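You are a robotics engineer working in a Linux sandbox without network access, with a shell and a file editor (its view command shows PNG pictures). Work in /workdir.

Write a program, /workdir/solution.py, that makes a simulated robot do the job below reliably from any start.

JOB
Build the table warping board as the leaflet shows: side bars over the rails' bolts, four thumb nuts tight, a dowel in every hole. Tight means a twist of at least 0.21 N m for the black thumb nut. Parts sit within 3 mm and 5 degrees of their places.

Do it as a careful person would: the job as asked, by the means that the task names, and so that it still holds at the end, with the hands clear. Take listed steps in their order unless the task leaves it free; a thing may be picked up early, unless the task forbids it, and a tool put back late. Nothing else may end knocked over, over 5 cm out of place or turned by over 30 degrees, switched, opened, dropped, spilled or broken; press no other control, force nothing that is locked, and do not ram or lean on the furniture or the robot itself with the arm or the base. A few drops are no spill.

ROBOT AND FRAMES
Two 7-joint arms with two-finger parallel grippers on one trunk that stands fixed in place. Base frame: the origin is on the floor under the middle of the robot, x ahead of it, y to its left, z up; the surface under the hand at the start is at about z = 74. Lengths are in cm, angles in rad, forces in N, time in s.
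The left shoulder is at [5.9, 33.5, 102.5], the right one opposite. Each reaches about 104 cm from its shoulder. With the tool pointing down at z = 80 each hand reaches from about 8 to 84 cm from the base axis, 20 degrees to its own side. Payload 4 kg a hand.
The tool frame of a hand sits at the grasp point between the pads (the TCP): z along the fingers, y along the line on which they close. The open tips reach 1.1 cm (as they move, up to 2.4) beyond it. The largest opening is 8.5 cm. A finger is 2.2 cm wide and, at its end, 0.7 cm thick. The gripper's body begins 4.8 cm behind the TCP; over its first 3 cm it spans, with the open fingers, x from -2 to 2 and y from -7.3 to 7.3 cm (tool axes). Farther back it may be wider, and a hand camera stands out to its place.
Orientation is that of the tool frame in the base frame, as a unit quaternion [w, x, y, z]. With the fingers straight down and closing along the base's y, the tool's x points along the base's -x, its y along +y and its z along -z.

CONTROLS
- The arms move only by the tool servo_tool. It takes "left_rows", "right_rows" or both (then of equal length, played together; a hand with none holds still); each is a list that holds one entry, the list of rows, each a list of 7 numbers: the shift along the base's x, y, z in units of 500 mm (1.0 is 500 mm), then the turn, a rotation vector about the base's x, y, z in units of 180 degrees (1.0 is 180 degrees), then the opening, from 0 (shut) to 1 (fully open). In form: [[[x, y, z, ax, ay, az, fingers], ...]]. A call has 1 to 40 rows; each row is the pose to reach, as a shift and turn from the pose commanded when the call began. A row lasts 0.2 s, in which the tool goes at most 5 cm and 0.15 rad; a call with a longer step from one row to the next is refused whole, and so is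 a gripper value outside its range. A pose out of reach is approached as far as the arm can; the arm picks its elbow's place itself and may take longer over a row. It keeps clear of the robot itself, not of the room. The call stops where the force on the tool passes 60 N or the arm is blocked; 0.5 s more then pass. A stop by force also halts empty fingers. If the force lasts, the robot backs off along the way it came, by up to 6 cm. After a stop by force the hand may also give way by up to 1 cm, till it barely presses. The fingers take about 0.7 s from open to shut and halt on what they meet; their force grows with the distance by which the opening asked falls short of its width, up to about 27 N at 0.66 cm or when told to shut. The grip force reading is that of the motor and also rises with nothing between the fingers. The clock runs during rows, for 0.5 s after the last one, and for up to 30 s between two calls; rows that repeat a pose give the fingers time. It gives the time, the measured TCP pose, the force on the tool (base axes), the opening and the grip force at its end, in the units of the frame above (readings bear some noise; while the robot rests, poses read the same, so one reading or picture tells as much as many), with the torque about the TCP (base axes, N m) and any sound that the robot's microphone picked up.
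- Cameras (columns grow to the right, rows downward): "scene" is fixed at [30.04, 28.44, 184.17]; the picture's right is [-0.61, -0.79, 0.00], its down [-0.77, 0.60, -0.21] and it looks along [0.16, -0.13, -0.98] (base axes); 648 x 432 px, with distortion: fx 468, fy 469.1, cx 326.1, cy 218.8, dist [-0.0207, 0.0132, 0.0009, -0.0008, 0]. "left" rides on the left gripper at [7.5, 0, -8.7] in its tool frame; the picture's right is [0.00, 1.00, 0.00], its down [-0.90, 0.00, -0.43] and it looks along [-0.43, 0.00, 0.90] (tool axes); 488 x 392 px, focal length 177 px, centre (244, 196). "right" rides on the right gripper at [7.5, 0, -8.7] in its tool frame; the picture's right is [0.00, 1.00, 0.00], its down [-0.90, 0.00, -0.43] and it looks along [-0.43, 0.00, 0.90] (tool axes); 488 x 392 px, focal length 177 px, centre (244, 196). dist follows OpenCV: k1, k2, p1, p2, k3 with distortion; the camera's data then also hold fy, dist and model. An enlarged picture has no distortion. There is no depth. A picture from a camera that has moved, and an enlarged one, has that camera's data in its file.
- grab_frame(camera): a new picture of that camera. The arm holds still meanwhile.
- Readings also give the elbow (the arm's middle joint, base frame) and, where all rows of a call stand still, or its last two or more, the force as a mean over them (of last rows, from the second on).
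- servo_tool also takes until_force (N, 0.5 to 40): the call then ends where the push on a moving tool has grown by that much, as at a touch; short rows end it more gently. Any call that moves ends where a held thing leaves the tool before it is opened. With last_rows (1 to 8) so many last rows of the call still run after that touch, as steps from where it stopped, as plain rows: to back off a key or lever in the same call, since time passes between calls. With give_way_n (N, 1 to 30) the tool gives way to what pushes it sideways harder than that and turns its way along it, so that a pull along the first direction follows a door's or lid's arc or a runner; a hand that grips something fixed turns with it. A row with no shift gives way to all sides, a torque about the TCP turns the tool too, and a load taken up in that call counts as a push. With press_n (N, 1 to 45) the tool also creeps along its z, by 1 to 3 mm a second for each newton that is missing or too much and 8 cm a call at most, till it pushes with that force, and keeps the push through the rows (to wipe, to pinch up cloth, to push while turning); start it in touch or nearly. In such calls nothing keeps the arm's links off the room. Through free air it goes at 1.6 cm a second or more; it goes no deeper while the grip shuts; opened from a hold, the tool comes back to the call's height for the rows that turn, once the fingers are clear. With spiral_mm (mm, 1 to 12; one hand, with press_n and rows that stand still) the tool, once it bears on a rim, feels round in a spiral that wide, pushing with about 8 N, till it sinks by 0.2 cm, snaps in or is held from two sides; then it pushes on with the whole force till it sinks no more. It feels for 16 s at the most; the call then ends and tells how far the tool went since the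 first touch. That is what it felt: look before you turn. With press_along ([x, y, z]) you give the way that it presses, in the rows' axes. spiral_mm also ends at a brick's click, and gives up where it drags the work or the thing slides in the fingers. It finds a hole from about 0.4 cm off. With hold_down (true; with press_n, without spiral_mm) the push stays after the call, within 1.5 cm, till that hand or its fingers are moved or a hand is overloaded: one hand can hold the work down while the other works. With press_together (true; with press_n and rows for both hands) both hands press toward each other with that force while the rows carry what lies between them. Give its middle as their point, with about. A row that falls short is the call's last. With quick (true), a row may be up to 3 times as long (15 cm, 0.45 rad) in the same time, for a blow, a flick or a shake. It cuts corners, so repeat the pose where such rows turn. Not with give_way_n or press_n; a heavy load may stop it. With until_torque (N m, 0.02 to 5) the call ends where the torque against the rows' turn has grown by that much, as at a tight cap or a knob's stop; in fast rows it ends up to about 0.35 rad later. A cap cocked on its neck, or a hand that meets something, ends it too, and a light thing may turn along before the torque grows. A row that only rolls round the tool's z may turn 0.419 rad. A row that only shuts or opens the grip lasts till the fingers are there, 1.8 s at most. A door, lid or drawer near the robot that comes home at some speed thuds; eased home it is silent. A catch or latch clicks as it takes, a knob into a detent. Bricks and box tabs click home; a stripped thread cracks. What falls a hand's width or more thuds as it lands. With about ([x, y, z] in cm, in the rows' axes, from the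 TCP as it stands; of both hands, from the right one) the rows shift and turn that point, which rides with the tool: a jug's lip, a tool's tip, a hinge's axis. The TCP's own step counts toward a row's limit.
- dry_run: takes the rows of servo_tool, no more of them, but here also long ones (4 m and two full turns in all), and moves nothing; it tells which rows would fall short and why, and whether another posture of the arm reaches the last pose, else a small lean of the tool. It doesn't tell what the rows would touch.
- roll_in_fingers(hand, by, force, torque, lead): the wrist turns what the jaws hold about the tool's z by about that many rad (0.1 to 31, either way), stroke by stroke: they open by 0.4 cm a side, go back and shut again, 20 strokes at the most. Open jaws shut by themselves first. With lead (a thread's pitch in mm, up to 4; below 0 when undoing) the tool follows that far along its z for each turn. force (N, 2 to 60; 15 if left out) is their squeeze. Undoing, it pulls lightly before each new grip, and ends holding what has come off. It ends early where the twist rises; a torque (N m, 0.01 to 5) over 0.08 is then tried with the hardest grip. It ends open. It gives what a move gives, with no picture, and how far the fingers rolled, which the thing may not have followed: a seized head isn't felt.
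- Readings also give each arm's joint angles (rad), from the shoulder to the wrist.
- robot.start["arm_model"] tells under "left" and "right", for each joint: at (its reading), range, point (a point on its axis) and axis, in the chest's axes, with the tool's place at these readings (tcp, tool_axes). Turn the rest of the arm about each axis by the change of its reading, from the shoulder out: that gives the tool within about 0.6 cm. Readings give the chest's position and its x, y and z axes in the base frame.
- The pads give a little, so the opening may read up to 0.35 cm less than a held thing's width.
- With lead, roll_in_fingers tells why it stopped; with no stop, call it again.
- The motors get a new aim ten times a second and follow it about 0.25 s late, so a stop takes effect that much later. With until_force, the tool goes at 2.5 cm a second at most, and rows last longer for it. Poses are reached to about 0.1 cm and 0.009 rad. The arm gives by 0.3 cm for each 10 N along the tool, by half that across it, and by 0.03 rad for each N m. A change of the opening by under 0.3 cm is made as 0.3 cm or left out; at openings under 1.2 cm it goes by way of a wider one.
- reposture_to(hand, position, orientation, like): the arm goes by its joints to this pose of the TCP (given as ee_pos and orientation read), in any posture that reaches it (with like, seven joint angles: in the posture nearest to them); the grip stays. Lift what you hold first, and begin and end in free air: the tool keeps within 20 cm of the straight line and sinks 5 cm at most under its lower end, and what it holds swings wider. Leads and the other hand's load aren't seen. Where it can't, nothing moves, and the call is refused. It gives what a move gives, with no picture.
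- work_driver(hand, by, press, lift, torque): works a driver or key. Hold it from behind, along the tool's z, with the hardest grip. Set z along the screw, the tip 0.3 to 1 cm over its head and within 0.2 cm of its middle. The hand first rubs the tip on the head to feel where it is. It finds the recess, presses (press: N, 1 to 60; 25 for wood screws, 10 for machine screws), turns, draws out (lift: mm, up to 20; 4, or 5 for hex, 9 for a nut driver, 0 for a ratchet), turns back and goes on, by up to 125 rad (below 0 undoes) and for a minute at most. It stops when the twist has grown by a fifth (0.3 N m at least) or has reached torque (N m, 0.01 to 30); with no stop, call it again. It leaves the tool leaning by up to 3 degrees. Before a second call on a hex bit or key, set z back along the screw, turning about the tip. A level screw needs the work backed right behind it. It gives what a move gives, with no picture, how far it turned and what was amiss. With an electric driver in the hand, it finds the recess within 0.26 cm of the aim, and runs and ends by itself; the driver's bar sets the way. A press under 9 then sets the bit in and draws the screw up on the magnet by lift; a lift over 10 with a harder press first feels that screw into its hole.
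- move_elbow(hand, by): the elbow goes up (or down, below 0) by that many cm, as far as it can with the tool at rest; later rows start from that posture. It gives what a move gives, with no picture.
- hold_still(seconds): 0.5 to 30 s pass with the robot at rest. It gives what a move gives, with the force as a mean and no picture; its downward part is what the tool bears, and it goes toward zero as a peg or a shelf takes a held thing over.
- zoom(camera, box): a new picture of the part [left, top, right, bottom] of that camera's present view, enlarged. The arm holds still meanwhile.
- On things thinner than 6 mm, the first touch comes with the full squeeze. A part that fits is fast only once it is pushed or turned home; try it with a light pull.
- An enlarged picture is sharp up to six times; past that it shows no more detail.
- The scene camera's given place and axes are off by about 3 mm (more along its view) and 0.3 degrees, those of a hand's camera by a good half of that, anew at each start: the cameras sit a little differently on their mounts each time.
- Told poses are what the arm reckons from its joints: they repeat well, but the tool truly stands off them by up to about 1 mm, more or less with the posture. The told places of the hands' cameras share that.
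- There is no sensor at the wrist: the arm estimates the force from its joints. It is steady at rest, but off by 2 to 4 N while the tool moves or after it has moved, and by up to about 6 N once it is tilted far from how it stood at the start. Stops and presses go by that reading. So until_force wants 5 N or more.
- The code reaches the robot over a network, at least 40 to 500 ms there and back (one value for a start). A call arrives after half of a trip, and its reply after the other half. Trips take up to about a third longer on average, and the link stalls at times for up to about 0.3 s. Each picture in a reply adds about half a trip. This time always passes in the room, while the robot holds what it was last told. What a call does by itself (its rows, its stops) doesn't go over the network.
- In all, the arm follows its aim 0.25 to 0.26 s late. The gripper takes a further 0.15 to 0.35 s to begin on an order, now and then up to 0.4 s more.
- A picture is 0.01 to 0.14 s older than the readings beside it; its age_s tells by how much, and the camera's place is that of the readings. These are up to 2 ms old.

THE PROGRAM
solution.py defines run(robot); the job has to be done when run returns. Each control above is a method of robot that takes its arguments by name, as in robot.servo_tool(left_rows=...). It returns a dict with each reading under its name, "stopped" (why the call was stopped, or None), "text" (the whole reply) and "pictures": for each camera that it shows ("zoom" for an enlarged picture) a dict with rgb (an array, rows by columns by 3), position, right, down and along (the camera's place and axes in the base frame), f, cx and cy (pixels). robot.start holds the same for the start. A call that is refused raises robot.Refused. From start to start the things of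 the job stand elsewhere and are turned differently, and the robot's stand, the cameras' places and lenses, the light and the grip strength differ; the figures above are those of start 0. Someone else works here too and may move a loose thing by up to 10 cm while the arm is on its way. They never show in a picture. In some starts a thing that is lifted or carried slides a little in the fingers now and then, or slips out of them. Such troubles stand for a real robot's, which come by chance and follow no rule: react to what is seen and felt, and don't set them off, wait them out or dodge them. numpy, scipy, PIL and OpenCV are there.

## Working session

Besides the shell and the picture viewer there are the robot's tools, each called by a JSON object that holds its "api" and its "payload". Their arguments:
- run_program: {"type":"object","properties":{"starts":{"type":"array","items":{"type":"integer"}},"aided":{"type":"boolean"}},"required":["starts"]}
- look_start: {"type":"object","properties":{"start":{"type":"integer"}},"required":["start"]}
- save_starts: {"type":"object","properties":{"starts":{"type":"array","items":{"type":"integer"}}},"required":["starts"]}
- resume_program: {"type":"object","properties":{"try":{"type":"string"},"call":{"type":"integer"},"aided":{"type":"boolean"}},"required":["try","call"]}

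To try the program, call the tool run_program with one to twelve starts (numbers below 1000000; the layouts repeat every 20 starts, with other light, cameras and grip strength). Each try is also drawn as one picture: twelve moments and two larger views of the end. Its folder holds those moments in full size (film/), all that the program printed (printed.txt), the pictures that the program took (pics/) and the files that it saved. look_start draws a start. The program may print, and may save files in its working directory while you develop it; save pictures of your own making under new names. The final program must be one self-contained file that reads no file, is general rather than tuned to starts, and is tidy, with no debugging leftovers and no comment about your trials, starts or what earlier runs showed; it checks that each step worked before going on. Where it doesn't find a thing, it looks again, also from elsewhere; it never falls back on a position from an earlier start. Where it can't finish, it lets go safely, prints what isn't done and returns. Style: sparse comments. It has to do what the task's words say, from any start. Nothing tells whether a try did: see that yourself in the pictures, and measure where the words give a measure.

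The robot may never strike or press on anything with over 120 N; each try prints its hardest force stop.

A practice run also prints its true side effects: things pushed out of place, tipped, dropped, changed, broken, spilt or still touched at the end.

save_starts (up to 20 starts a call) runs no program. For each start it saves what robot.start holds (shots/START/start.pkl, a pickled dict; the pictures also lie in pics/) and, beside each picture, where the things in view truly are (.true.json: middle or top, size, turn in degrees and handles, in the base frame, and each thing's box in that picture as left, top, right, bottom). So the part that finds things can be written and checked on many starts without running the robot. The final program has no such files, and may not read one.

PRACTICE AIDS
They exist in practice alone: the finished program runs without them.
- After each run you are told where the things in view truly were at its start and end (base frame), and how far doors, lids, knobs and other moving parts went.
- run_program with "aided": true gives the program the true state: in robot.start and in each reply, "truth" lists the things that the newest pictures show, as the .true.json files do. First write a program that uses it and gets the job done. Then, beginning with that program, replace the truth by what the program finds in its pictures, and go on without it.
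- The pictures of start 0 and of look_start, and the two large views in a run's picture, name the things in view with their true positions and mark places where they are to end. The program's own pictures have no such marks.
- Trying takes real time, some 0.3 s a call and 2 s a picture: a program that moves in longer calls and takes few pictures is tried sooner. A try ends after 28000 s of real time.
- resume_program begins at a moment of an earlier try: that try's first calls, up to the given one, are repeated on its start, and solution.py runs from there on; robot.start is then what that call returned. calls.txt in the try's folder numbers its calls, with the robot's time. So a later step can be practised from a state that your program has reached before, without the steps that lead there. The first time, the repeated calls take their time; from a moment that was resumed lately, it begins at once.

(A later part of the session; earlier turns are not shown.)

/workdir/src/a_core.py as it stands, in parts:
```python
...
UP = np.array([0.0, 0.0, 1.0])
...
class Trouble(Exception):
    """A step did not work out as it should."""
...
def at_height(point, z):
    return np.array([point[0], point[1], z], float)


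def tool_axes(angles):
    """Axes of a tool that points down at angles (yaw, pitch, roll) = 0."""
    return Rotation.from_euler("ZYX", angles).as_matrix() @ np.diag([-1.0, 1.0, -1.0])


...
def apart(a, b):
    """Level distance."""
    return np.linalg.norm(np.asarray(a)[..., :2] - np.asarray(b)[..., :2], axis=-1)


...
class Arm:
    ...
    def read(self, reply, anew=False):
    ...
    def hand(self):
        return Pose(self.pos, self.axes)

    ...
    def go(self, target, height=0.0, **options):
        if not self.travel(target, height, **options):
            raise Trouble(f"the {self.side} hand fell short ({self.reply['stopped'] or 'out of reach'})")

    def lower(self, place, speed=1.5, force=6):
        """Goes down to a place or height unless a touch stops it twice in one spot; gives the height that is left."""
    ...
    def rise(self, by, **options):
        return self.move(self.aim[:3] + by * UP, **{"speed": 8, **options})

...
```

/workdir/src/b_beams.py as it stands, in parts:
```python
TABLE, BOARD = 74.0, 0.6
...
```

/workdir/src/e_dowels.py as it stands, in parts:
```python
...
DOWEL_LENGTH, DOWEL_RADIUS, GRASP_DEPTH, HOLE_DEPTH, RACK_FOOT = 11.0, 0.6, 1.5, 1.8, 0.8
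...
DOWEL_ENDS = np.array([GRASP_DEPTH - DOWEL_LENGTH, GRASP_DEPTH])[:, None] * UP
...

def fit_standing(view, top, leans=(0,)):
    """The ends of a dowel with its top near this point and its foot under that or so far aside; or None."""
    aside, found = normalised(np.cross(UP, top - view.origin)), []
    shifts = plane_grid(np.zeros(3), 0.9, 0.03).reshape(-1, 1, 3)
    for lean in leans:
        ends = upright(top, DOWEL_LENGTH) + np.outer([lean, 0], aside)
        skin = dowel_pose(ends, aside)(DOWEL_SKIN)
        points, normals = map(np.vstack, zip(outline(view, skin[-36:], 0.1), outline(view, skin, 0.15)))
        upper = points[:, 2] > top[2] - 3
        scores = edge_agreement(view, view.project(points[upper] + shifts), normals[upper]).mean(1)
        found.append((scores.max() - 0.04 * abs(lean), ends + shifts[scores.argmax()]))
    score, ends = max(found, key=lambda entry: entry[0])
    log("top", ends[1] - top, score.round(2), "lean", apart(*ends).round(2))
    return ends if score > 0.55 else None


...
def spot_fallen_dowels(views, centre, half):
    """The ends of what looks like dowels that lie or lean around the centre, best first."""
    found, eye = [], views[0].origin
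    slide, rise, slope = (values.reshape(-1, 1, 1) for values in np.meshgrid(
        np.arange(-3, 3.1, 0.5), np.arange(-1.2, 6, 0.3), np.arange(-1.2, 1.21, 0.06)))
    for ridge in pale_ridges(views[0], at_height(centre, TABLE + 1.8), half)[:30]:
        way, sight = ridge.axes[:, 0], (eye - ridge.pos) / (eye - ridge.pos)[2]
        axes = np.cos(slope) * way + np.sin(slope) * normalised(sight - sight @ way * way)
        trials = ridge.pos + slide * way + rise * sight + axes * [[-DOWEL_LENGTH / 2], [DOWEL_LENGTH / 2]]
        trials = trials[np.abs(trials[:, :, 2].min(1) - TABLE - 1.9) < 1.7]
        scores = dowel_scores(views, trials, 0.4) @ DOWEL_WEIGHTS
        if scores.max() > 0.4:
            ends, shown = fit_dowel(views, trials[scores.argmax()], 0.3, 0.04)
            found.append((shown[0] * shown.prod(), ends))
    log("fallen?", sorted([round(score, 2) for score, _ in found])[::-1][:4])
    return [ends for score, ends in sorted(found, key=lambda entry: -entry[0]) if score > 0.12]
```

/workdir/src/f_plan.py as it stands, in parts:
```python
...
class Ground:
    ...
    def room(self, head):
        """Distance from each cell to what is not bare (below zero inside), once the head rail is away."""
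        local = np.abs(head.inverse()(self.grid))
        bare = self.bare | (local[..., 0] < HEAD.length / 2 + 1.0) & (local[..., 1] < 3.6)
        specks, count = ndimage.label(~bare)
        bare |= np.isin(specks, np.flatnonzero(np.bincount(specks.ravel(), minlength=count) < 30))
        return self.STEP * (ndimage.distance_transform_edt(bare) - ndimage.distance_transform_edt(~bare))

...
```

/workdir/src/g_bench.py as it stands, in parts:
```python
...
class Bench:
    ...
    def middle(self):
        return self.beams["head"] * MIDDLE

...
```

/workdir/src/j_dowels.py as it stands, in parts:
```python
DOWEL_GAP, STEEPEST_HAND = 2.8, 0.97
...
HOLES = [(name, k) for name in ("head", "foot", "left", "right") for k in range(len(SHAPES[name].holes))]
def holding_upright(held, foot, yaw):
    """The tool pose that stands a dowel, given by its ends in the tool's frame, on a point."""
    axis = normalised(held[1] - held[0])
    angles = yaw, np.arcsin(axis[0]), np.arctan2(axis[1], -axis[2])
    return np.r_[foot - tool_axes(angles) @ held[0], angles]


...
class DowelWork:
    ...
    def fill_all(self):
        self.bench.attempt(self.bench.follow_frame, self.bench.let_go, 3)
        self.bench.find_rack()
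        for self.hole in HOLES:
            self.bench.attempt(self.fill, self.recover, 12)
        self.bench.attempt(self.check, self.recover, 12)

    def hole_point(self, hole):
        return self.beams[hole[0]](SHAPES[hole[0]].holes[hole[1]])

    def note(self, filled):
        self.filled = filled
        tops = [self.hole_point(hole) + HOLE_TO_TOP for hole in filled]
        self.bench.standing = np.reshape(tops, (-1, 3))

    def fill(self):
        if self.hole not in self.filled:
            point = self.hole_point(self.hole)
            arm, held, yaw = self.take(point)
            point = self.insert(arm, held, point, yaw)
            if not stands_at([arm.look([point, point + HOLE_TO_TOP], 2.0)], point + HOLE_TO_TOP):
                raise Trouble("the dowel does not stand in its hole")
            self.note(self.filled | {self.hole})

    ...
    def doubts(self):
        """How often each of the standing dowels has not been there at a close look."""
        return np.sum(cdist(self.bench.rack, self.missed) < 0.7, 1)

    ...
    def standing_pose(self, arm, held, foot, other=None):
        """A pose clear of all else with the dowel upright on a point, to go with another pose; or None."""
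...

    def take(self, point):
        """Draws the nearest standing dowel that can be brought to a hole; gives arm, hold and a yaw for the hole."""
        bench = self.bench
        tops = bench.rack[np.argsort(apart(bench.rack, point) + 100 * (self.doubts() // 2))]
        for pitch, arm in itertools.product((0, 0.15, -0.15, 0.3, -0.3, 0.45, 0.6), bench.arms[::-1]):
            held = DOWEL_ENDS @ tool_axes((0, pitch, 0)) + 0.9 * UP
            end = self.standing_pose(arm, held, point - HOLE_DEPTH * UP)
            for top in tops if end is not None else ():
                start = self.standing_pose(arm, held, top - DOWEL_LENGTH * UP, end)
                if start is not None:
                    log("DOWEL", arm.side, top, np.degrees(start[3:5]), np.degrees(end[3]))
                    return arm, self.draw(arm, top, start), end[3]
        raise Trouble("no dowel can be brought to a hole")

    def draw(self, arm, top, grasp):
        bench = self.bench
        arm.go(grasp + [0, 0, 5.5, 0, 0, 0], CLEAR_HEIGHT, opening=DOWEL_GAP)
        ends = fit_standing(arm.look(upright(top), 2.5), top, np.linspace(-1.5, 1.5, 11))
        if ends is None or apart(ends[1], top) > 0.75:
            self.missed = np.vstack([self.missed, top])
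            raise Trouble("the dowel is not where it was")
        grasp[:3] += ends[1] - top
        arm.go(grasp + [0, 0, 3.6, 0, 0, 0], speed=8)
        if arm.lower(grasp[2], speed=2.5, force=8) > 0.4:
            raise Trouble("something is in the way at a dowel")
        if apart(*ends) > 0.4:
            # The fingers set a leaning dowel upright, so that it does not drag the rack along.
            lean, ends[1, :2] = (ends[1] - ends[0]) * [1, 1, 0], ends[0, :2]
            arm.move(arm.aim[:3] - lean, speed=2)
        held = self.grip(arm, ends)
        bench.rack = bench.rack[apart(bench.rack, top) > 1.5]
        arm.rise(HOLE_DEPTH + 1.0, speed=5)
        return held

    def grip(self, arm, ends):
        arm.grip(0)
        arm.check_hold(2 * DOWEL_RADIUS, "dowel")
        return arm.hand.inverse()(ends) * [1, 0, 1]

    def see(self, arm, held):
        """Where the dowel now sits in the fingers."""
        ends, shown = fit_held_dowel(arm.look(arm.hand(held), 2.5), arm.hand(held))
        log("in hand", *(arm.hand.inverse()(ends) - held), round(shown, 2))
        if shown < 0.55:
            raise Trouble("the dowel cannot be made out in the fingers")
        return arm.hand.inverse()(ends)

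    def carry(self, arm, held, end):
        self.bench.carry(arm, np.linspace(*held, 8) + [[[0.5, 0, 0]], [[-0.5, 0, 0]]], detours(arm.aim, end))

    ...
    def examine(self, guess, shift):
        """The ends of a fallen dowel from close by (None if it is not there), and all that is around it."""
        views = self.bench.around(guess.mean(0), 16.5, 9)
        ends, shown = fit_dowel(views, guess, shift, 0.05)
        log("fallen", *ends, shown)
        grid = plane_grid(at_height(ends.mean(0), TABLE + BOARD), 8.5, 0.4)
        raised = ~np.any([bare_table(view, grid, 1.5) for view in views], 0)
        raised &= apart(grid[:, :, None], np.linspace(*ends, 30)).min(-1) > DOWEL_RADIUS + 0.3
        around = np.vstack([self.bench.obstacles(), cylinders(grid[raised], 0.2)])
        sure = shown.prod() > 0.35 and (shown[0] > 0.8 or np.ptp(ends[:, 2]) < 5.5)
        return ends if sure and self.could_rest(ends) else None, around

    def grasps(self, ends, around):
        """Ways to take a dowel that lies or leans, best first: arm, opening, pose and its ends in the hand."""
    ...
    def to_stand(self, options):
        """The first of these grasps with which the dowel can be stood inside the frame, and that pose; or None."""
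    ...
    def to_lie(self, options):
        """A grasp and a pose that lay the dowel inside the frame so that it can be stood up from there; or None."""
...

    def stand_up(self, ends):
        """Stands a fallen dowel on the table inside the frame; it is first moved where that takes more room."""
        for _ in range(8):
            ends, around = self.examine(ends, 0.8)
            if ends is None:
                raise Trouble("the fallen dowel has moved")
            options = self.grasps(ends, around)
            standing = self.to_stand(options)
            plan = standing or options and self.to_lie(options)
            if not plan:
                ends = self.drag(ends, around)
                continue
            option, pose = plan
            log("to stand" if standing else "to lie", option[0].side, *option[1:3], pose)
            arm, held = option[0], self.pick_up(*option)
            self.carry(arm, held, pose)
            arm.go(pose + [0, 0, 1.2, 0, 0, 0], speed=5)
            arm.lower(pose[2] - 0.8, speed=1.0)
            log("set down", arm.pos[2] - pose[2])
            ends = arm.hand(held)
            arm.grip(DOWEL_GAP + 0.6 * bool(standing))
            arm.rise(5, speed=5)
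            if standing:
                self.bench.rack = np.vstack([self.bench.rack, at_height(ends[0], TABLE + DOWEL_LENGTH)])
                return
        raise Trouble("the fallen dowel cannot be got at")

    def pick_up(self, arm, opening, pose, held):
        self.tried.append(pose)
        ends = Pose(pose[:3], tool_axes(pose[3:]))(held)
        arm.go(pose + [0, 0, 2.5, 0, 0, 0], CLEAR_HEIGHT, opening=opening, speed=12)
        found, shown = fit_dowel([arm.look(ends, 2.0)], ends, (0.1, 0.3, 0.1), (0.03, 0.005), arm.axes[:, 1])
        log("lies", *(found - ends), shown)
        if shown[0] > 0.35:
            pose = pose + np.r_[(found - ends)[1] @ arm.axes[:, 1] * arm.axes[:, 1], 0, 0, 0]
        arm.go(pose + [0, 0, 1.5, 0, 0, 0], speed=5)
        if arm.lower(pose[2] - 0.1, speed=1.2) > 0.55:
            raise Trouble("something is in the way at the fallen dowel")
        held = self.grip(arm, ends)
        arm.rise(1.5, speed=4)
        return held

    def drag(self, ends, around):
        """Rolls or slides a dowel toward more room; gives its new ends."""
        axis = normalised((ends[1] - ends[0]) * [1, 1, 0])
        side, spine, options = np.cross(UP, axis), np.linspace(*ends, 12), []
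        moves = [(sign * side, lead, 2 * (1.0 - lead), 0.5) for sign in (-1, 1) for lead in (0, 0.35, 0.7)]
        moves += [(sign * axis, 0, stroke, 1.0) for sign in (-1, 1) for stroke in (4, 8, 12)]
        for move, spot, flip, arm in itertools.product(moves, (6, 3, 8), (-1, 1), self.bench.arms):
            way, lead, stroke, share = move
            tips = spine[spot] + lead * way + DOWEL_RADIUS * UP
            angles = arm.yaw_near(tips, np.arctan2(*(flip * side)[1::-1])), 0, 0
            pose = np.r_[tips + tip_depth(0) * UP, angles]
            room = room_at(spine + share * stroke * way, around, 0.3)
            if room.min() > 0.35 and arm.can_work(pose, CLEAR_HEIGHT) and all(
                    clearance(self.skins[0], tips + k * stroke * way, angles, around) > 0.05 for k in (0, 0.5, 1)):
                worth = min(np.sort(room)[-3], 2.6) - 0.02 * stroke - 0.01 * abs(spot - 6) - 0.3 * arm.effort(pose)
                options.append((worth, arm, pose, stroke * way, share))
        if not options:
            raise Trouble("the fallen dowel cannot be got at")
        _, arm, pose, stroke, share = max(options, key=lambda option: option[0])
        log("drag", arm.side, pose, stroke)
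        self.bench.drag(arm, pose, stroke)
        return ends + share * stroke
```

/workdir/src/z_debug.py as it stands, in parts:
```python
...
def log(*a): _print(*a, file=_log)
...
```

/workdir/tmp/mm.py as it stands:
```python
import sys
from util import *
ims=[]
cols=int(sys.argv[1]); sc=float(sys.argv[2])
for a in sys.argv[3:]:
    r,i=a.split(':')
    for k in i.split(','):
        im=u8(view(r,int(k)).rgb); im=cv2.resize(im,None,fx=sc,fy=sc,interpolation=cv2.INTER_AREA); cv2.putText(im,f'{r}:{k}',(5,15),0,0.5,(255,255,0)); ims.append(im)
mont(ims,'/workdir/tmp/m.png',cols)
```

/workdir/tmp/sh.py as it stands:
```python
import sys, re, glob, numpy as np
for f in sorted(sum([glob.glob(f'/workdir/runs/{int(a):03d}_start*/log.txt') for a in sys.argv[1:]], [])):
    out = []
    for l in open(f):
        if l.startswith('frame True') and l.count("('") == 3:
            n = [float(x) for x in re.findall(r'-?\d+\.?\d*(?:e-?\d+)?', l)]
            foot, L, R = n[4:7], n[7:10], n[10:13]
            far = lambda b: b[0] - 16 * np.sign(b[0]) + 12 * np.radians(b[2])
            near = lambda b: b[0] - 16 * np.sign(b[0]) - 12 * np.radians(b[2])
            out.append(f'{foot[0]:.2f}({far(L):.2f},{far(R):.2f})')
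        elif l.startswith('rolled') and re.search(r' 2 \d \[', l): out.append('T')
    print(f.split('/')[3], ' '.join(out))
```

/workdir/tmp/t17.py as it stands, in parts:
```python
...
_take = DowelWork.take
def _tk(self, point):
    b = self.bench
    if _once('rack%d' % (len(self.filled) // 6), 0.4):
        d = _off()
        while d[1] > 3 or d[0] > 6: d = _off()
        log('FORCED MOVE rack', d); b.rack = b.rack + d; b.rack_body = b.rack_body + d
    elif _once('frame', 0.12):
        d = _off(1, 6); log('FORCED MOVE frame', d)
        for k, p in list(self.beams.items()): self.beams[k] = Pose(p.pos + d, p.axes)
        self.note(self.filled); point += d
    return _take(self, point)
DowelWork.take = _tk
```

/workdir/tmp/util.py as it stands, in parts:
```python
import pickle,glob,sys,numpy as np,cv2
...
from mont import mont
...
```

View /workdir/runs/053_start498/film.png

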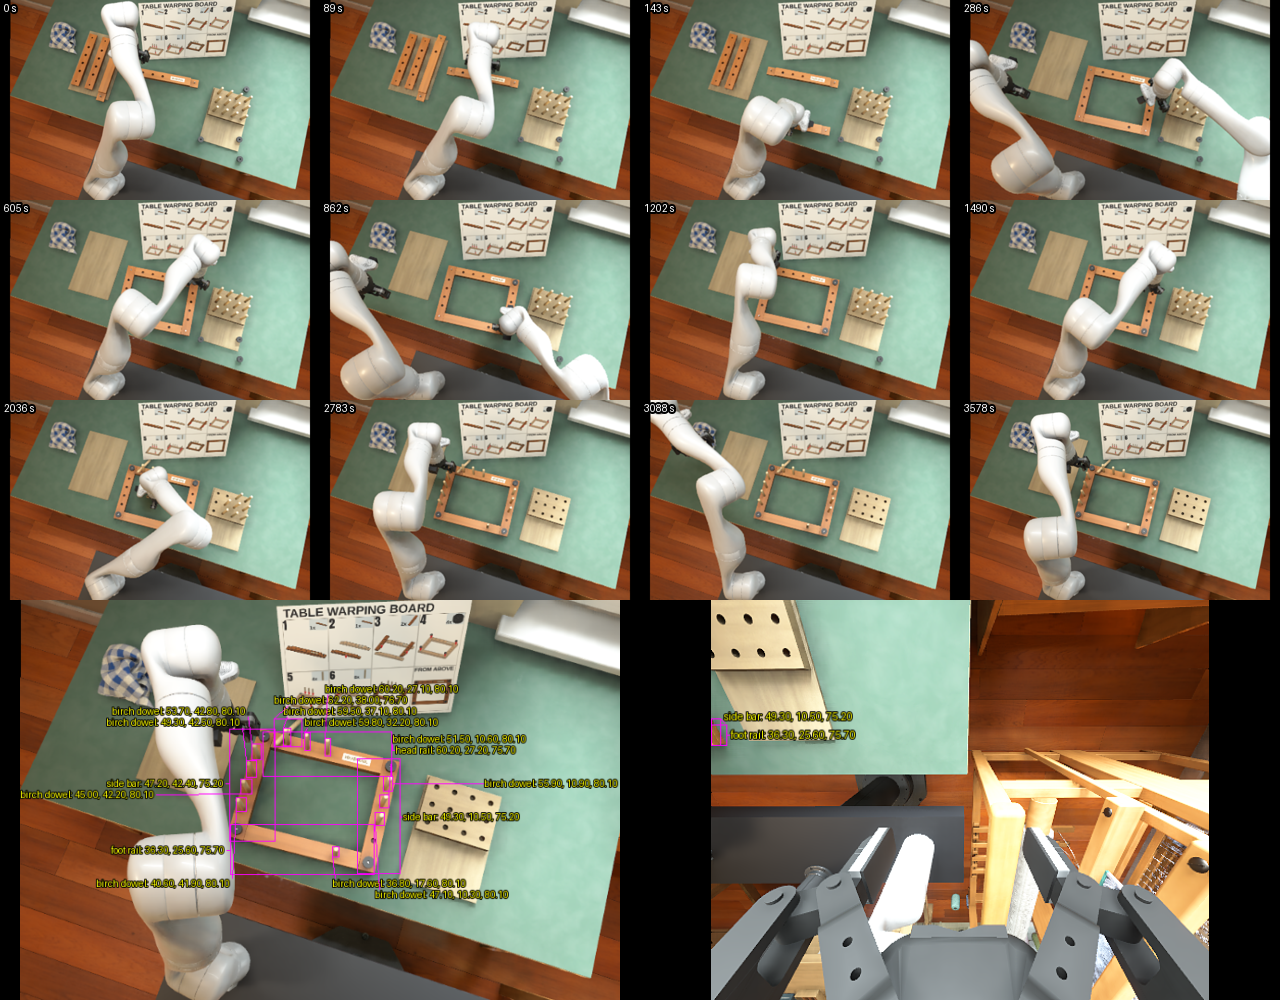

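```bash
cd /workdir && python3 tmp/mm.py 3 1.0 53.498:129,130,131,333,334,335,117,118,119
```

```text
(no output)
```

View /workdir/tmp/m.png

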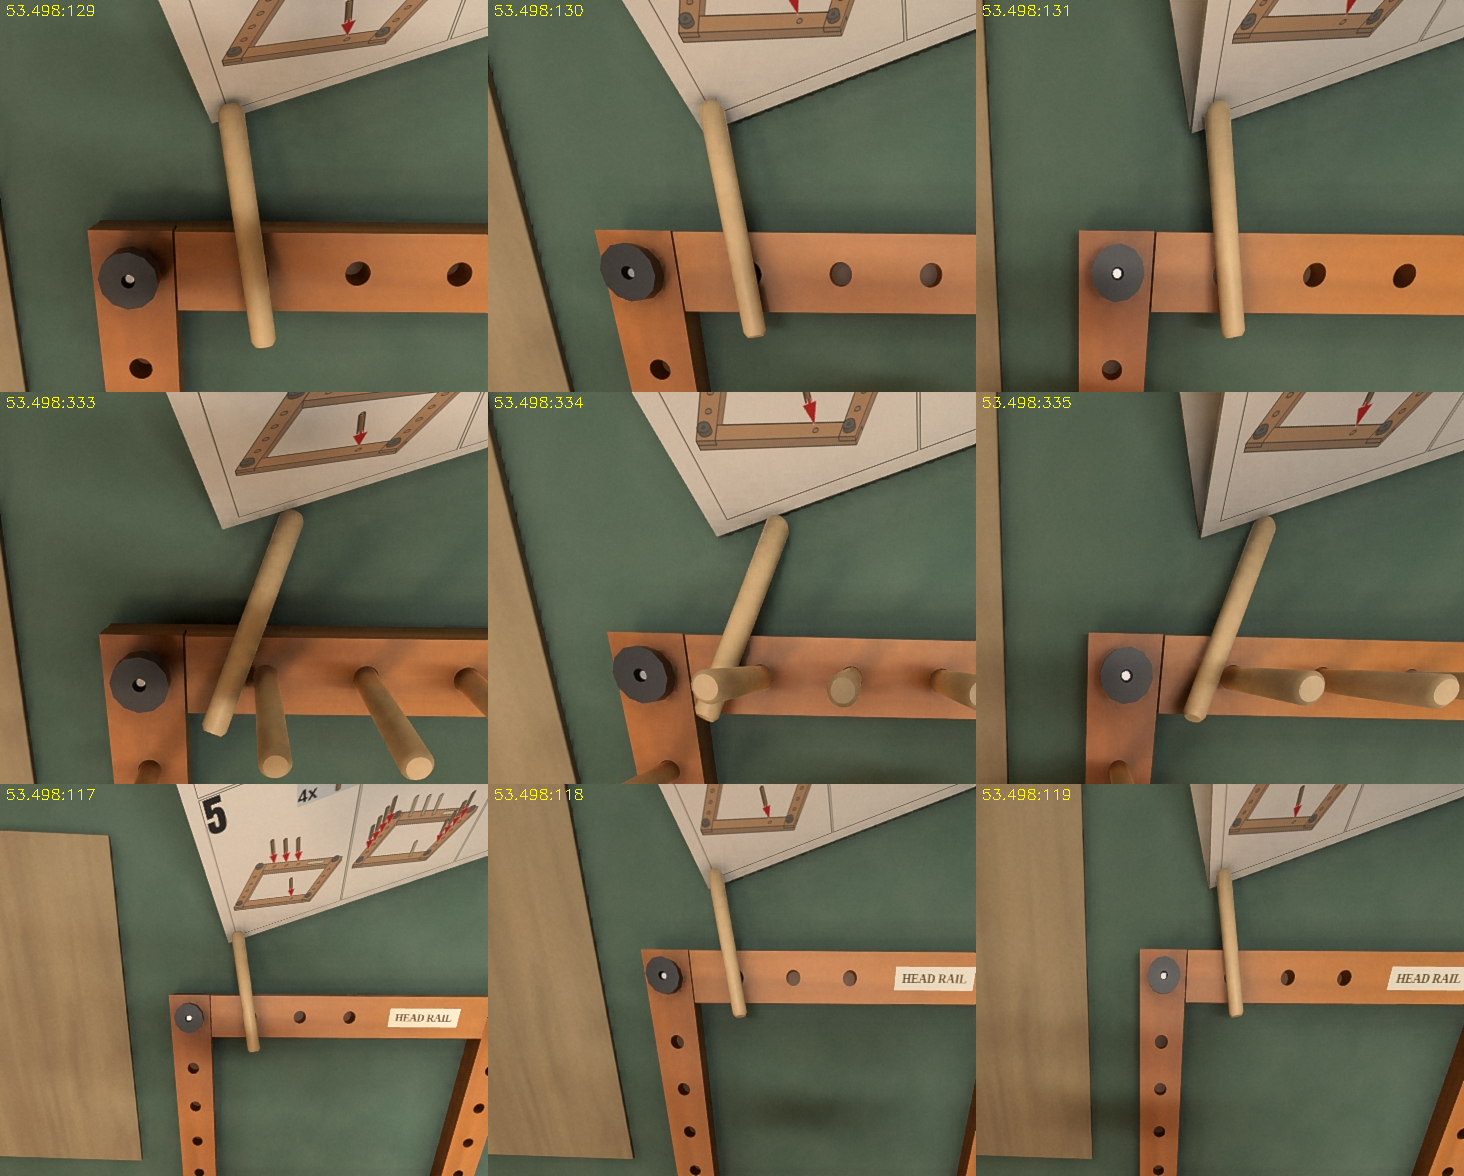

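```bash
cd /workdir && python3 - <<'E'
p='src/e_dowels.py'; s=open(p).read()
s=s.replace('''def fit_standing(''','''def likeness(shown):
    """How surely a fit is a dowel; where the rest is plain, one end may be hidden or lie on something pale."""
    return max(shown.prod(), 0.55 * (shown[0] * shown[1:].max()) ** 2)


def fit_standing(''')
s=s.replace("found.append((shown[0] * shown.prod(), ends))","found.append((shown[0] * likeness(shown), ends))")
open(p,'w').write(s)
p='src/j_dowels.py'; s=open(p).read()
s=s.replace("sure = shown.prod() > 0.35 and","sure = likeness(shown) > 0.35 and")
open(p,'w').write(s)
E
ls runs/053_start498/state*.pkl | sed -n 17,26p | xargs -n1 basename | xargs; ./mk 53.498 1106; for s in 473 533 400 499 507 539 535; do echo == $s; W=150 ./lv 053_start$s | grep -E "FORCED|TROUBLE" | cut -d' ' -f2- | cut -c1-60 | uniq -c | tr -s ' ' | tr '\n' ';'; echo; done; python3 tmp/sh.py 53
```

```text
state1042.pkl state1063.pkl state1084.pkl state1106.pkl state1280.pkl state1448.pkl state1618.pkl
== 473
 1 FORCED DROP nut 2 20; 1 TROUBLE the load is not in the fingers; 1 FORCED DROP dowel 2 4; 1 TROUBLE the load is not in the fingers; 1 FORCED DROP dowel 1 4; 1 TROUBLE the load is not in the fingers; 1 FORCED DROP dowel 1 4; 1 TROUBLE the load is not in the fingers; 1 FORCED DROP dowel 18 20; 1 TROUBLE the load is not in the fingers;
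== 533
 1 FORCED DROP nut 15 32; 1 TROUBLE the load is not in the fingers; 1 FORCED DROP nut 19 23; 1 TROUBLE the load is not in the fingers; 1 FORCED DROP dowel 3 14; 1 TROUBLE the load is not in the fingers; 1 FORCED DROP dowel 2 14; 1 TROUBLE the load is not in the fingers; 2 TROUBLE the dowel is not where it was; 1 FORCED DROP dowel 2 21; 1 TROUBLE the load is not in the fingers; 1 FORCED DROP dowel 2 4; 1 TROUBLE the right hand fell short (out of reach);
== 400
 1 FORCED DROP foot 11 38; 1 TROUBLE the load is not in the fingers; 1 FORCED DROP nut 19 26; 1 TROUBLE the load is not in the fingers; 1 FORCED DROP nut 15 22; 1 TROUBLE the load is not in the fingers; 1 FORCED DROP nut 8 10; 1 TROUBLE the load is not in the fingers; 2 TROUBLE the right hand fell short (out of reach); 1 TROUBLE the load is not in the fingers; 1 FORCED DROP dowel 7 15; 2 TROUBLE the load is not in the fingers; 1 FORCED DROP dowel 4 23; 1 TROUBLE the load is not in the fingers; 1 FORCED DROP dowel 2 4; 1 TROUBLE the left hand fell short (out of reach); 1 FORCED DROP dowel 2 18; 1 TROUBLE the load is not in the fingers;
== 499
 1 FORCED DROP foot 18 40; 1 TROUBLE the load is not in the fingers; 1 FORCED DROP nut 8 25; 1 TROUBLE the load is not in the fingers; 1 FORCED DROP nut 14 17; 1 TROUBLE the load is not in the fingers; 1 FORCED DROP nut 6 8; 1 TROUBLE the load is not in the fingers; 1 FORCED DROP dowel 2 4;
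== 507
 1 FORCED DROP nut 12 16; 1 TROUBLE the load is not in the fingers; 1 FORCED DROP dowel 10 18; 1 TROUBLE the load is not in the fingers; 1 FORCED DROP dowel 1 4; 1 TROUBLE the load is not in the fingers; 1 FORCED DROP dowel 8 14; 1 TROUBLE the load is not in the fingers; 1 FORCED DROP dowel 1 4; 1 TROUBLE the load is not in the fingers; 1 TROUBLE the hole is not where it was; 1 TROUBLE no dowel can be brought to a hole;
== 539
 1 FORCED DROP foot 3 40; 1 TROUBLE the load is not in the fingers; 1 FORCED DROP right 10 30; 1 TROUBLE the load is not in the fingers; 1 TROUBLE the side bar is nowhere to be seen; 1 FORCED DROP nut 9 25; 1 TROUBLE the load is not in the fingers; 1 FORCED DROP nut 10 37; 1 TROUBLE the load is not in the fingers; 1 FORCED DROP dowel 16 21; 1 TROUBLE the load is not in the fingers; 1 FORCED DROP dowel 2 16; 1 TROUBLE the load is not in the fingers;
== 535
 1 FORCED DROP foot 39 41; 1 TROUBLE the load is not in the fingers; 1 FORCED DROP nut 7 23; 1 TROUBLE the load is not in the fingers; 1 FORCED DROP dowel 2 4; 1 TROUBLE the load is not in the fingers; 1 FORCED DROP dowel 2 15; 1 TROUBLE the load is not in the fingers; 1 FORCED DROP dowel 14 22; 1 TROUBLE the load is not in the fingers; 1 TROUBLE a load could not be brought along its way; 1 FORCED DROP dowel 1 4; 1 TROUBLE the load is not in the fingers;
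053_start400 0.20(0.14,0.22) -0.05(0.03,0.02) -0.04(0.04,-0.01) T -0.02(0.06,-0.06) -0.03(0.05,-0.06) T -0.01(0.05,-0.09) T -0.01(0.05,-0.08) 0.01(0.07,-0.08) -0.01(0.04,-0.07) -0.02(0.05,-0.08) -0.00(0.06,-0.09) -0.01(0.05,-0.08) T
053_start473 -0.01(-0.02,0.05) -0.01(-0.03,0.05) -0.01(-0.03,0.05) T 0.13(0.21,0.05) T -0.00(0.08,-0.08) -0.01(0.09,-0.08) T 0.03(0.08,-0.03) T 0.02(0.09,0.02) T
053_start498 0.07(0.02,-0.02) 0.08(0.03,-0.01) T 0.15(0.19,0.04) T -0.01(-0.12,0.03) -0.01(-0.12,0.03) T -0.09(-0.11,-0.18) T -0.08(-0.10,-0.07) T
053_start499 0.02(0.00,0.07) 0.03(0.01,0.07) T 0.22(0.18,0.24) T -0.16(-0.07,-0.14) -0.17(-0.07,-0.15) T -0.02(-0.09,-0.09) T -0.04(-0.08,-0.04) -0.02(-0.08,-0.04) -0.03(-0.08,-0.03) -0.01(-0.06,-0.03) T
053_start507 0.05(0.05,0.01) 0.10(0.06,-0.00) 0.06(0.05,0.01) T 0.26(0.22,0.24) T -0.18(-0.09,-0.17) -0.16(-0.09,-0.18) T -0.03(-0.10,-0.08) T -0.05(-0.11,0.00) T
053_start533 -0.15(-0.15,-0.24) -0.18(-0.16,-0.21) T -0.13(-0.03,-0.18) -0.13(-0.01,-0.19) -0.12(-0.02,-0.19) T 0.05(-0.02,-0.04) 0.06(-0.02,-0.04) T 0.07(-0.02,-0.04) T
053_start535 -0.08(-0.03,-0.02) -0.09(-0.04,-0.01) -0.08(-0.04,-0.02) T -0.07(0.02,-0.06) -0.06(0.03,-0.05) T 0.04(0.04,-0.04) T 0.05(0.04,0.06) T
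053_start539 0.13(0.06,0.18) 0.12(0.07,0.18) T 0.08(0.16,0.06) T -0.19(-0.13,-0.17) -0.18(-0.12,-0.15) T -0.06(-0.13,-0.09) -0.06(-0.13,-0.09) -0.07(-0.14,-0.09) T -0.05(-0.12,-0.06) T
```

{"api": "resume_program", "payload": {"try": "053_start498", "call": 1106, "aided": true}}

```text
start 498: the program ran to its end; ended at 3477 s after 563 calls; force stops 0; side effects: none; picture: runs/054_start498/film.png
truly, at the start (base frame, cm): head rail middle [60.0, 27.5, 75.7], turned -83.0 degrees; foot rail middle [57.0, 53.5, 76.3], turned 2.0 degrees; side bar middle [56.7, 60.5, 75.8], turned -88.0 degrees; side bar middle [56.5, 67.5, 75.8], turned -88.0 degrees; birch dowel middle [51.2, -0.9, 80.3], turned -89.0 degrees; birch dowel middle [51.2, -5.4, 80.3], turned -89.0 degrees; birch dowel middle [51.2, -9.9, 80.3], turned -89.0 degrees; birch dowel middle [51.3, -14.4, 80.3], turned -89.0 degrees; birch dowel middle [55.7, -0.9, 80.3], turned -89.0 degrees; birch dowel middle [55.7, -5.4, 80.3], turned -89.0 degrees; birch dowel middle [55.7, -9.9, 80.3], turned -89.0 degrees; birch dowel middle [55.8, -14.4, 80.3], turned -89.0 degrees; birch dowel middle [60.2, -0.8, 80.3], turned -89.0 degrees; birch dowel middle [60.2, -5.3, 80.3], turned -89.0 degrees; birch dowel middle [60.2, -9.8, 80.3], turned -89.0 degrees; birch dowel middle [60.3, -14.3, 80.3], turned -89.0 degrees
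truly, at the end (base frame, cm): head rail middle [60.2, 27.2, 75.7], turned -86.0 degrees; foot rail middle [36.3, 25.6, 75.7], turned -86.0 degrees; side bar middle [49.3, 10.5, 75.2], turned -86.0 degrees; side bar middle [47.2, 42.4, 75.2], turned -86.0 degrees; birch dowel middle [59.8, 32.2, 80.1], turned -53.0 degrees; birch dowel middle [36.8, 17.6, 80.1], turned -62.0 degrees; birch dowel middle [49.3, 42.5, 80.1], turned -104.0 degrees; birch dowel middle [40.6, 41.9, 80.1], turned -28.0 degrees; birch dowel middle [59.5, 37.1, 80.1], turned -51.0 degrees; birch dowel middle [53.7, 42.8, 80.1], turned -40.0 degrees; birch dowel middle [45.0, 42.2, 80.1], turned -36.0 degrees; birch dowel middle [51.5, 10.6, 80.1], turned -50.0 degrees; birch dowel middle [62.2, 38.0, 76.7], turned -108.0 degrees; birch dowel middle [60.2, 27.1, 80.1], turned 149.0 degrees; birch dowel middle [55.9, 10.9, 80.1], turned -72.0 degrees; birch dowel middle [47.1, 10.3, 80.1], turned -61.0 degrees
Not done the fallen dowel cannot be got at
```

```bash
cd /workdir && W=150 ./lv 054_start498 | grep -E "FORCED|TROUBLE|fallen|to stand|to lie|drag|lies|set down|>>" | cut -c1-170 | sed -n 1,24p; for s in 533 400 507 535 539; do echo == $s; grep -B3 -E "^TROUBLE.*(fell short|along its way|hole is not|nowhere)" runs/053_start$s/log.txt | cut -c1-230; done
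```

```text
25/61: TROUBLE the dowel is not where it was
38/93: fallen? [np.float32(0.02), np.float32(0.0)]
41/99: fallen? []
44/105: fallen? [np.float32(0.0), np.float32(0.0)]
47/111: fallen? [np.float32(0.0)]
50/117: fallen? [np.float32(0.0), np.float32(0.0)]
53/124: fallen? [np.float32(0.02)]
56/130: fallen? [np.float32(0.05), np.float32(0.02), np.float32(0.01), np.float32(0.01)]
59/136: fallen? [np.float32(0.14), np.float32(0.07), np.float32(0.06), np.float32(0.05)]
62/142: fallen [65.39 36.49 75.38] [56.39 42.81 75.73] [0.29 0.46 0.  ]
65/148: fallen? [np.float32(0.36), np.float32(0.07), np.float32(0.06), np.float32(0.06)]
68/154: fallen [66.99 36.53 74.36] [57.51 39.56 79.04] [0.89 0.26 1.  ]
71/160: fallen [66.98 36.5  74.39] [57.46 39.52 79.  ] [0.89 0.2  1.  ]
71/160: TROUBLE the fallen dowel cannot be got at
84/188: fallen? [np.float32(0.38), np.float32(0.07), np.float32(0.06), np.float32(0.04)]
87/194: fallen [67.   36.54 74.37] [57.47 39.56 78.96] [0.89 0.2  1.  ]
90/200: fallen [67.   36.52 74.38] [57.46 39.54 78.94] [0.88 0.22 1.  ]
90/200: TROUBLE the fallen dowel cannot be got at
103/228: fallen? [np.float32(0.43), np.float32(0.17), np.float32(0.08), np.float32(0.06)]
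106/234: fallen [67.   36.51 74.37] [57.47 39.53 78.95] [0.89 0.2  1.  ]
109/240: fallen [66.98 36.53 74.39] [57.44 39.55 78.95] [0.89 0.23 1.  ]
109/240: TROUBLE the fallen dowel cannot be got at
122/268: fallen? [np.float32(0.39), np.float32(0.08), np.float32(0.05), np.float32(0.05)]
125/274: fallen [66.99 36.57 74.41] [57.45 39.58 78.99] [0.9 0.2 1. ]
== 533
  view 291 call 1037
hole [0.01 0.11 0.  ] 0.725
  [2430] r [43.92 -1.31 88.42] [220.2   0.1  -0.9] F [ 1.  -0.4 24.8] M [0.38, 0.41, 0.23] w 1.2 j [ 0.6  0.6 -0.2  1.6  0.1  1.  -0.1]
TROUBLE the right hand fell short (out of reach)
== 400
unwound [-0.08  0.06 -0.07  1.56  0.    1.52  0.01]
  [1315] r [33.18 12.79 96.5 ] [180.5  19.5  -0.3] F [-0.3 -0.5  0.2] M [-0.16, -0.17, -0.07] w 4.28 j [ 1.   0.5 -0.3  1.5  0.6  1.1 -1.5]
  [1317] r [31.14 25.98 92.04] [180.4  25.   -0.3] F [-0.1  2.7 -1.4] M [-0.34, -0.24, -0.1] w 4.28 j [ 1.2  0.8 -0.3  1.1  0.7  1.2 -1.7] right hand out of reach, approached as far as the arm can: row 7 (row 7: the arm would meet
TROUBLE the right hand fell short (out of reach)
--
unwound [-0.04  0.06 -0.02  1.56 -0.    1.52  0.02]
  [1381] r [33.17 12.94 96.43] [182.8  19.4   0.1] F [-1.1  1.2 -2.3] M [-0.13, -0.34, -0.06] w 4.28 j [ 1.   0.5 -0.4  1.5  0.6  1.1 -1.5]
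  [1383] r [31.2  26.1  92.05] [183.6  25.3   0.2] F [-0.8  0.6 -2.3] M [-0.26, -0.27, -0.08] w 4.28 j [ 1.2  0.8 -0.3  1.1  0.7  1.2 -1.6] right hand out of reach, approached as far as the arm can: row 7 (row 7: the arm would mee
TROUBLE the right hand fell short (out of reach)
--
  view 297 call 1014
hole [-0.08  0.02  0.  ] 0.9
  [2482] l [50.16 31.62 87.95] [177.4  -0.8  -0.3] F [-3.8 -1.1 13. ] M [0.03, -0.44, 0.16] w 1.2 j [ 0.5  0.6  0.7  1.8 -0.4  1.   0.4]
TROUBLE the left hand fell short (out of reach)
== 507
  [2278] r [42.29 26.18 88.16] [238.5   8.5   0.1] F [-1.  -1.5  0.2] M [0.26, -0.1, -0.12] w 1.15 j [ 0.9  1.  -0.4  0.9  0.4  1.2 -0.2]
  view 276 call 980
hole [0.43 1.15 0.  ] 0.2
TROUBLE the hole is not where it was
== 535
  [1834] r [ 40.04 -33.58  83.58] [179.9   0.    0.2] F [-0.6  0.1  0. ] M [-0.01, -0.05, -0.17] w 1.22 j [-0.   0.4 -0.   2.2  0.   0.6  0. ]
  [1840] r [38.25 13.35 84.2 ] [299.1  -7.4  -0.1] F [1.  0.5 0.3] M [0.04, 0.06, -0.06] w 1.22 j [ 0.8  0.9 -0.5  1.2  0.5  1.2  0.7]
  [1844] r [39.82 22.67 86.04] [337.9 -49.2  -0.1] F [ 0.6 -0.3 -0.2] M [0.19, 0.12, 0.07] w 1.22 j [ 1.3  1.1 -0.2  0.9  1.   1.5  1. ] right hand out of reach, approached as far as the arm can: row 16 (row 16: the arm would meet
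TROUBLE a load could not be brought along its way
== 539
  view 48 call 140
  [273] r [ 43.93 -41.97 107.97] [179.9   0.3  -0.2] F [ 0.7 -0.2 -0.3] M [0.21, 0.28, -0.15] w 8.51 j [-0.3  0.2 -0.1  1.5  0.   1.4  0.2]
  view 49 call 142
TROUBLE the side bar is nowhere to be seen
```

```bash
cd /workdir && ls tmp/*.py | xargs -n1 basename | xargs; cat tmp/mkstate.py | head -20; grep -l "DowelWork(" tmp/*.py
```

```text
_res.py a1.py a2.py a3.py a4.py a5.py a6.py a7.py a8.py a9.py b2.py b3.py ba.py ba2.py boltcheck.py bs.py cams.py dd.py dh.py dr.py ds.py ds2.py dsee.py dv.py dv2.py ex.py fake.py ff.py ff2.py ff3.py fl.py fp.py fp2.py fr.py fr2.py fr3.py hd.py hd2.py hd3.py lgv.py ln.py mkstate.py mm.py mont.py mv.py mv2.py n2.py n3.py n4.py n5.py n6.py n7.py n8.py nf.py nh.py nm.py ns.py ns2.py nutfit2.py nutfit3.py nutfit4.py nuth.py o1.py o2.py o3.py o4.py o5.py p_notight.py pl.py pm.py pv.py rect.py res.py rk.py rk2.py rk3.py sh.py sheet.py st.py st2.py stats.py surv.py t1.py t10.py t11.py t12.py t13.py t14.py t15.py t16.py t17.py t18.py t2.py t3.py t4.py t5.py t6.py t7.py t8.py t9.py tr.py util.py wm.py
import sys,pickle,numpy as np
sys.path.insert(0,'/workdir/tmp')
from util import rdir
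d=pickle.load(open(rdir(sys.argv[1])+f'/state{int(sys.argv[2]):04d}.pkl','rb'))
def c(x):
    if isinstance(x,np.ndarray): return x.tolist()
    if isinstance(x,dict): return {k:c(v) for k,v in x.items()}
    if isinstance(x,(list,)): return [c(v) for v in x]
    if isinstance(x,tuple): return tuple(c(v) for v in x)
    if isinstance(x,np.generic): return x.item()
    return x
print('STATE =',repr(c(d)))
tmp/_res.py
tmp/fp.py
tmp/res.py
```

```bash
cd /workdir && cat tmp/fake.py; cat tmp/fp.py | head -50; cat tmp/fp2.py | head -40
```

```text
from util import *
class R:
    start=pickle.load(open('/workdir/shots/0/start.pkl','rb'))
    class Refused(Exception): pass
def bench_at(run,call):
    d=pickle.load(open(rdir(run)+f'/state{call:04d}.pkl','rb')); b=S.Bench(R())
    b.beams.update({k:S.Pose(*p) for k,p in d['beams'].items()})
    for k in ('rack','rack_body','standing','backdrop','nuts'): setattr(b,k,d[k])
    return b
from util import *
import time,collections
S.log=lambda *a:None
class Rb: start=pickle.load(open(glob.glob('/workdir/shots/*/start.pkl')[0],'rb'))
def bench_of(d):
    b=S.Bench(Rb())
    b.beams.update({k:S.Pose(*p) for k,p in d['beams'].items()})
    b.rack,b.standing,b.nuts=(np.array(d[k],float).reshape(-1,3) for k in ('rack','standing','nuts'))
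    b.rack_body=np.array(d.get('rack_body',[]),float).reshape(-1,3); b.backdrop=np.array(d.get('backdrop',[]),float).reshape(-1,4)
    return b
def states():
    for r in ('29.11','29.12','29.15','27.1','27.2','27.3','27.4','27.6','27.9','27.10','26.13'):
        ds=[pickle.load(open(f,'rb')) for f in sorted(glob.glob(rdir(r)+'/state*.pkl'))]
        ds=[d for d in ds if d['step']=='fill']
        if ds: yield r,ds[0]
def scene(d,n):
    b=bench_of(d); w=S.DowelWork(b)
    b.standing=np.reshape([w.hole_point(h)+9.2*S.UP for h in S.HOLES[:n]],(-1,3))
    b.rack=b.rack[np.argsort(S.apart(b.rack,b.beams['head'].pos))][n+1:]
    return b,w,None
if __name__=='__main__':
  rng=np.random.default_rng(int(sys.argv[1])); C=collections.Counter()
  for r,d in states():
    line=''
    for trial in range(int(sys.argv[2])):
        n=rng.integers(0,12); b,w,point=scene(d,n); ob=b.obstacles()
        while True:
            c=b.beams['head']([rng.uniform(-16,30),rng.uniform(-28,4),0]); c[2]=74.6
            ends=c+np.outer([-5.5,5.5],S.unit(rng.uniform(0,7)))
            if S.room_at(np.linspace(*ends,12),ob,0.3).min()>0.6: break
        t=time.time(); opts=w.grasps(ends,ob)
        k='H' if w.to_stand(opts) else 'M' if opts and w.to_lie(opts) else 'D' if not opts else 'X'
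        C[k]+=1
        if k in 'DX': print('  ',r,n,k,len(opts),b.beams['head'].inverse()(ends)[:,:2].round(1).tolist(),round(time.time()-t,1))
        line+=k+f'{time.time()-t:.0f} '
    print(r,b.beams['head'].pos.round(0),line,flush=True)
  print(C)
from fp import *
for r,d in states():
    line=''
    for n in range(12):
        b,w,point=scene(d,n); ob=b.obstacles(); head=b.beams['head']; c=0
        for along,turn in S.itertools.product((0,-5,5),(0,0.5,-0.5,1.0,-1.0,S.PI/2)):
            ends=head([along,-12,0.6]+np.outer([-0.5,0.5],11*S.unit(turn)))
            c+=bool(w.to_hole(w.grasps(ends,ob),point))
        line+=f'{c:2d}({point[0]:.0f},{point[1]:.0f}) '
    print(r,line,flush=True)
```

```bash
cd /workdir && python3 - <<'E'
p='src/j_dowels.py'; s=open(p).read()
s=s.replace("        for self.hole in HOLES:\n","        for self.hole in 2 * HOLES:\n")
s=s.replace("""            point = self.hole_point(self.hole)
            arm, held, yaw = self.take(point)
""","""            point, tops = self.hole_point(self.hole), self.bench.rack
            tops = tops[np.argsort(apart(tops, point) + 100 * (self.doubts() // 2))]
            arm, held, yaw = self.take(tops, point - HOLE_DEPTH * UP)
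""")
old=s[s.index("    def take(self, point):"):s.index("    def draw(")]
new='''    def take(self, tops, foot):
        """Draws the first of these dowels that can be stood on a point; gives the arm, its hold and a yaw for there."""
        for pitch, arm in itertools.product((0, 0.15, -0.15, 0.3, -0.3, 0.45, 0.6), self.bench.arms[::-1]):
            held = DOWEL_ENDS @ tool_axes((0, pitch, 0)) + 0.9 * UP
            end = self.standing_pose(arm, held, foot)
            for top in tops if end is not None else ():
                start = self.standing_pose(arm, held, top - DOWEL_LENGTH * UP, end)
                if start is not None:
                    log("DOWEL", arm.side, top, np.degrees(start[3:5]), np.degrees(end[3]))
                    return arm, self.draw(arm, top, start), end[3]
        raise Trouble("no dowel can be brought to its place")

'''
s=s.replace(old,new)
s=s.replace("""        bench.rack = bench.rack[apart(bench.rack, top) > 1.5]
""","""        bench.rack = bench.rack[apart(bench.rack, top) > 1.5]
        self.note({hole for hole in self.filled if apart(self.hole_point(hole), top) > 1.5})
""")
old=s[s.index("    def stand_up("):s.index("    def pick_up(")]
new='''    def stand_up(self, ends):
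        """Stands a fallen dowel on the table inside the frame; it is first moved where that takes more room."""
        for count in range(8):
            ends, around = self.examine(ends, 0.8)
            if ends is None:
                raise Trouble("the fallen dowel has moved")
            options = self.grasps(ends, around)
            standing = self.to_stand(options)
            if plan := standing or options and self.to_lie(options):
                option, pose = plan
                log("to stand" if standing else "to lie", option[0].side, *option[1:3], pose)
                ends = self.set_down(option[0], self.pick_up(*option), pose)
                if standing:
                    return
            elif count % 4 < 3 and (plan := self.to_drag(ends, around)):
                arm, pose, stroke, share = plan
                log("drag", arm.side, pose, stroke)
                self.bench.drag(arm, pose, stroke)
                ends = ends + share * stroke
            else:
                self.make_room(ends)
        raise Trouble("the fallen dowel cannot be got at")

    def make_room(self, ends):
        """Takes away the dowel that stands nearest to a fallen one, and stands it inside the frame."""
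        bench, spine = self.bench, np.linspace(*ends, 12)
        tops = np.vstack([bench.rack, bench.standing])
        gaps = apart(tops[:, None], spine).min(1)
        if gaps.min(initial=9) > 8:
            raise Trouble("the fallen dowel cannot be got at")
        places = bench.middle([[x, y, 0] for x in (-9, 9) for y in (-5, 5)])
        place = at_height(max(places, key=lambda place: apart(np.vstack([tops, spine]), place).min()
                              + 0.1 * apart(place, spine[6])), TABLE)
        log("make room", tops[gaps.argmin()], place)
        arm, held, yaw = self.take(tops[np.argsort(gaps)[:2]], place)
        held = self.see(arm, held)
        self.set_down(arm, held, holding_upright(held, place, yaw))

    def set_down(self, arm, held, pose):
        """Stands or lays the dowel in the fingers on the table; gives its ends."""
        self.carry(arm, held, pose)
        arm.go(pose + [0, 0, 1.2, 0, 0, 0], speed=5)
        arm.lower(pose[2] - 0.8, speed=1.0)
        log("set down", arm.pos[2] - pose[2])
        ends = arm.hand(held)
        stands = apart(*ends) < 3
        arm.grip(DOWEL_GAP + 0.6 * stands)
        arm.rise(5, speed=5)
        if stands:
            self.bench.rack = np.vstack([self.bench.rack, at_height(ends[0], TABLE + DOWEL_LENGTH)])
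        return ends

'''
s=s.replace(old,new)
old=s[s.index("    def drag(self, ends, around):"):]
body=old.replace('''    def drag(self, ends, around):
        """Rolls or slides a dowel toward more room; gives its new ends."""''','''    def to_drag(self, ends, around):
        """How to roll or slide a dowel toward more room: arm, pose, stroke and the share of it that the dowel goes."""''')
body=body[:body.index("        if not options:")]+"        return options and max(options, key=lambda option: option[0])[1:]\n\n"
s=s.replace("\n"+old,"")
s=s.replace("    def stand_up(",body+"    def stand_up(")
open(p,'w').write(s)
p='tmp/t17.py'; s=open(p).read()
s=s.replace("def _tk(self, point):","def _tk(self, tops, point):").replace("b.rack = b.rack + d;","b.rack = b.rack + d; tops = tops + d;").replace("return _take(self, point)","return _take(self, tops, point)")
open(p,'w').write(s)
E
tail -30 src/j_dowels.py | cut -c1-120; ./mk 53.498 1106
```

```text
        self.set_down(arm, held, holding_upright(held, place, yaw))

    def set_down(self, arm, held, pose):
        """Stands or lays the dowel in the fingers on the table; gives its ends."""
        self.carry(arm, held, pose)
        arm.go(pose + [0, 0, 1.2, 0, 0, 0], speed=5)
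        arm.lower(pose[2] - 0.8, speed=1.0)
        log("set down", arm.pos[2] - pose[2])
        ends = arm.hand(held)
        stands = apart(*ends) < 3
        arm.grip(DOWEL_GAP + 0.6 * stands)
        arm.rise(5, speed=5)
        if stands:
            self.bench.rack = np.vstack([self.bench.rack, at_height(ends[0], TABLE + DOWEL_LENGTH)])
        return ends

    def pick_up(self, arm, opening, pose, held):
        self.tried.append(pose)
        ends = Pose(pose[:3], tool_axes(pose[3:]))(held)
        arm.go(pose + [0, 0, 2.5, 0, 0, 0], CLEAR_HEIGHT, opening=opening, speed=12)
        found, shown = fit_dowel([arm.look(ends, 2.0)], ends, (0.1, 0.3, 0.1), (0.03, 0.005), arm.axes[:, 1])
        log("lies", *(found - ends), shown)
        if shown[0] > 0.35:
            pose = pose + np.r_[(found - ends)[1] @ arm.axes[:, 1] * arm.axes[:, 1], 0, 0, 0]
        arm.go(pose + [0, 0, 1.5, 0, 0, 0], speed=5)
        if arm.lower(pose[2] - 0.1, speed=1.2) > 0.55:
            raise Trouble("something is in the way at the fallen dowel")
        held = self.grip(arm, ends)
        arm.rise(1.5, speed=4)
        return held
```

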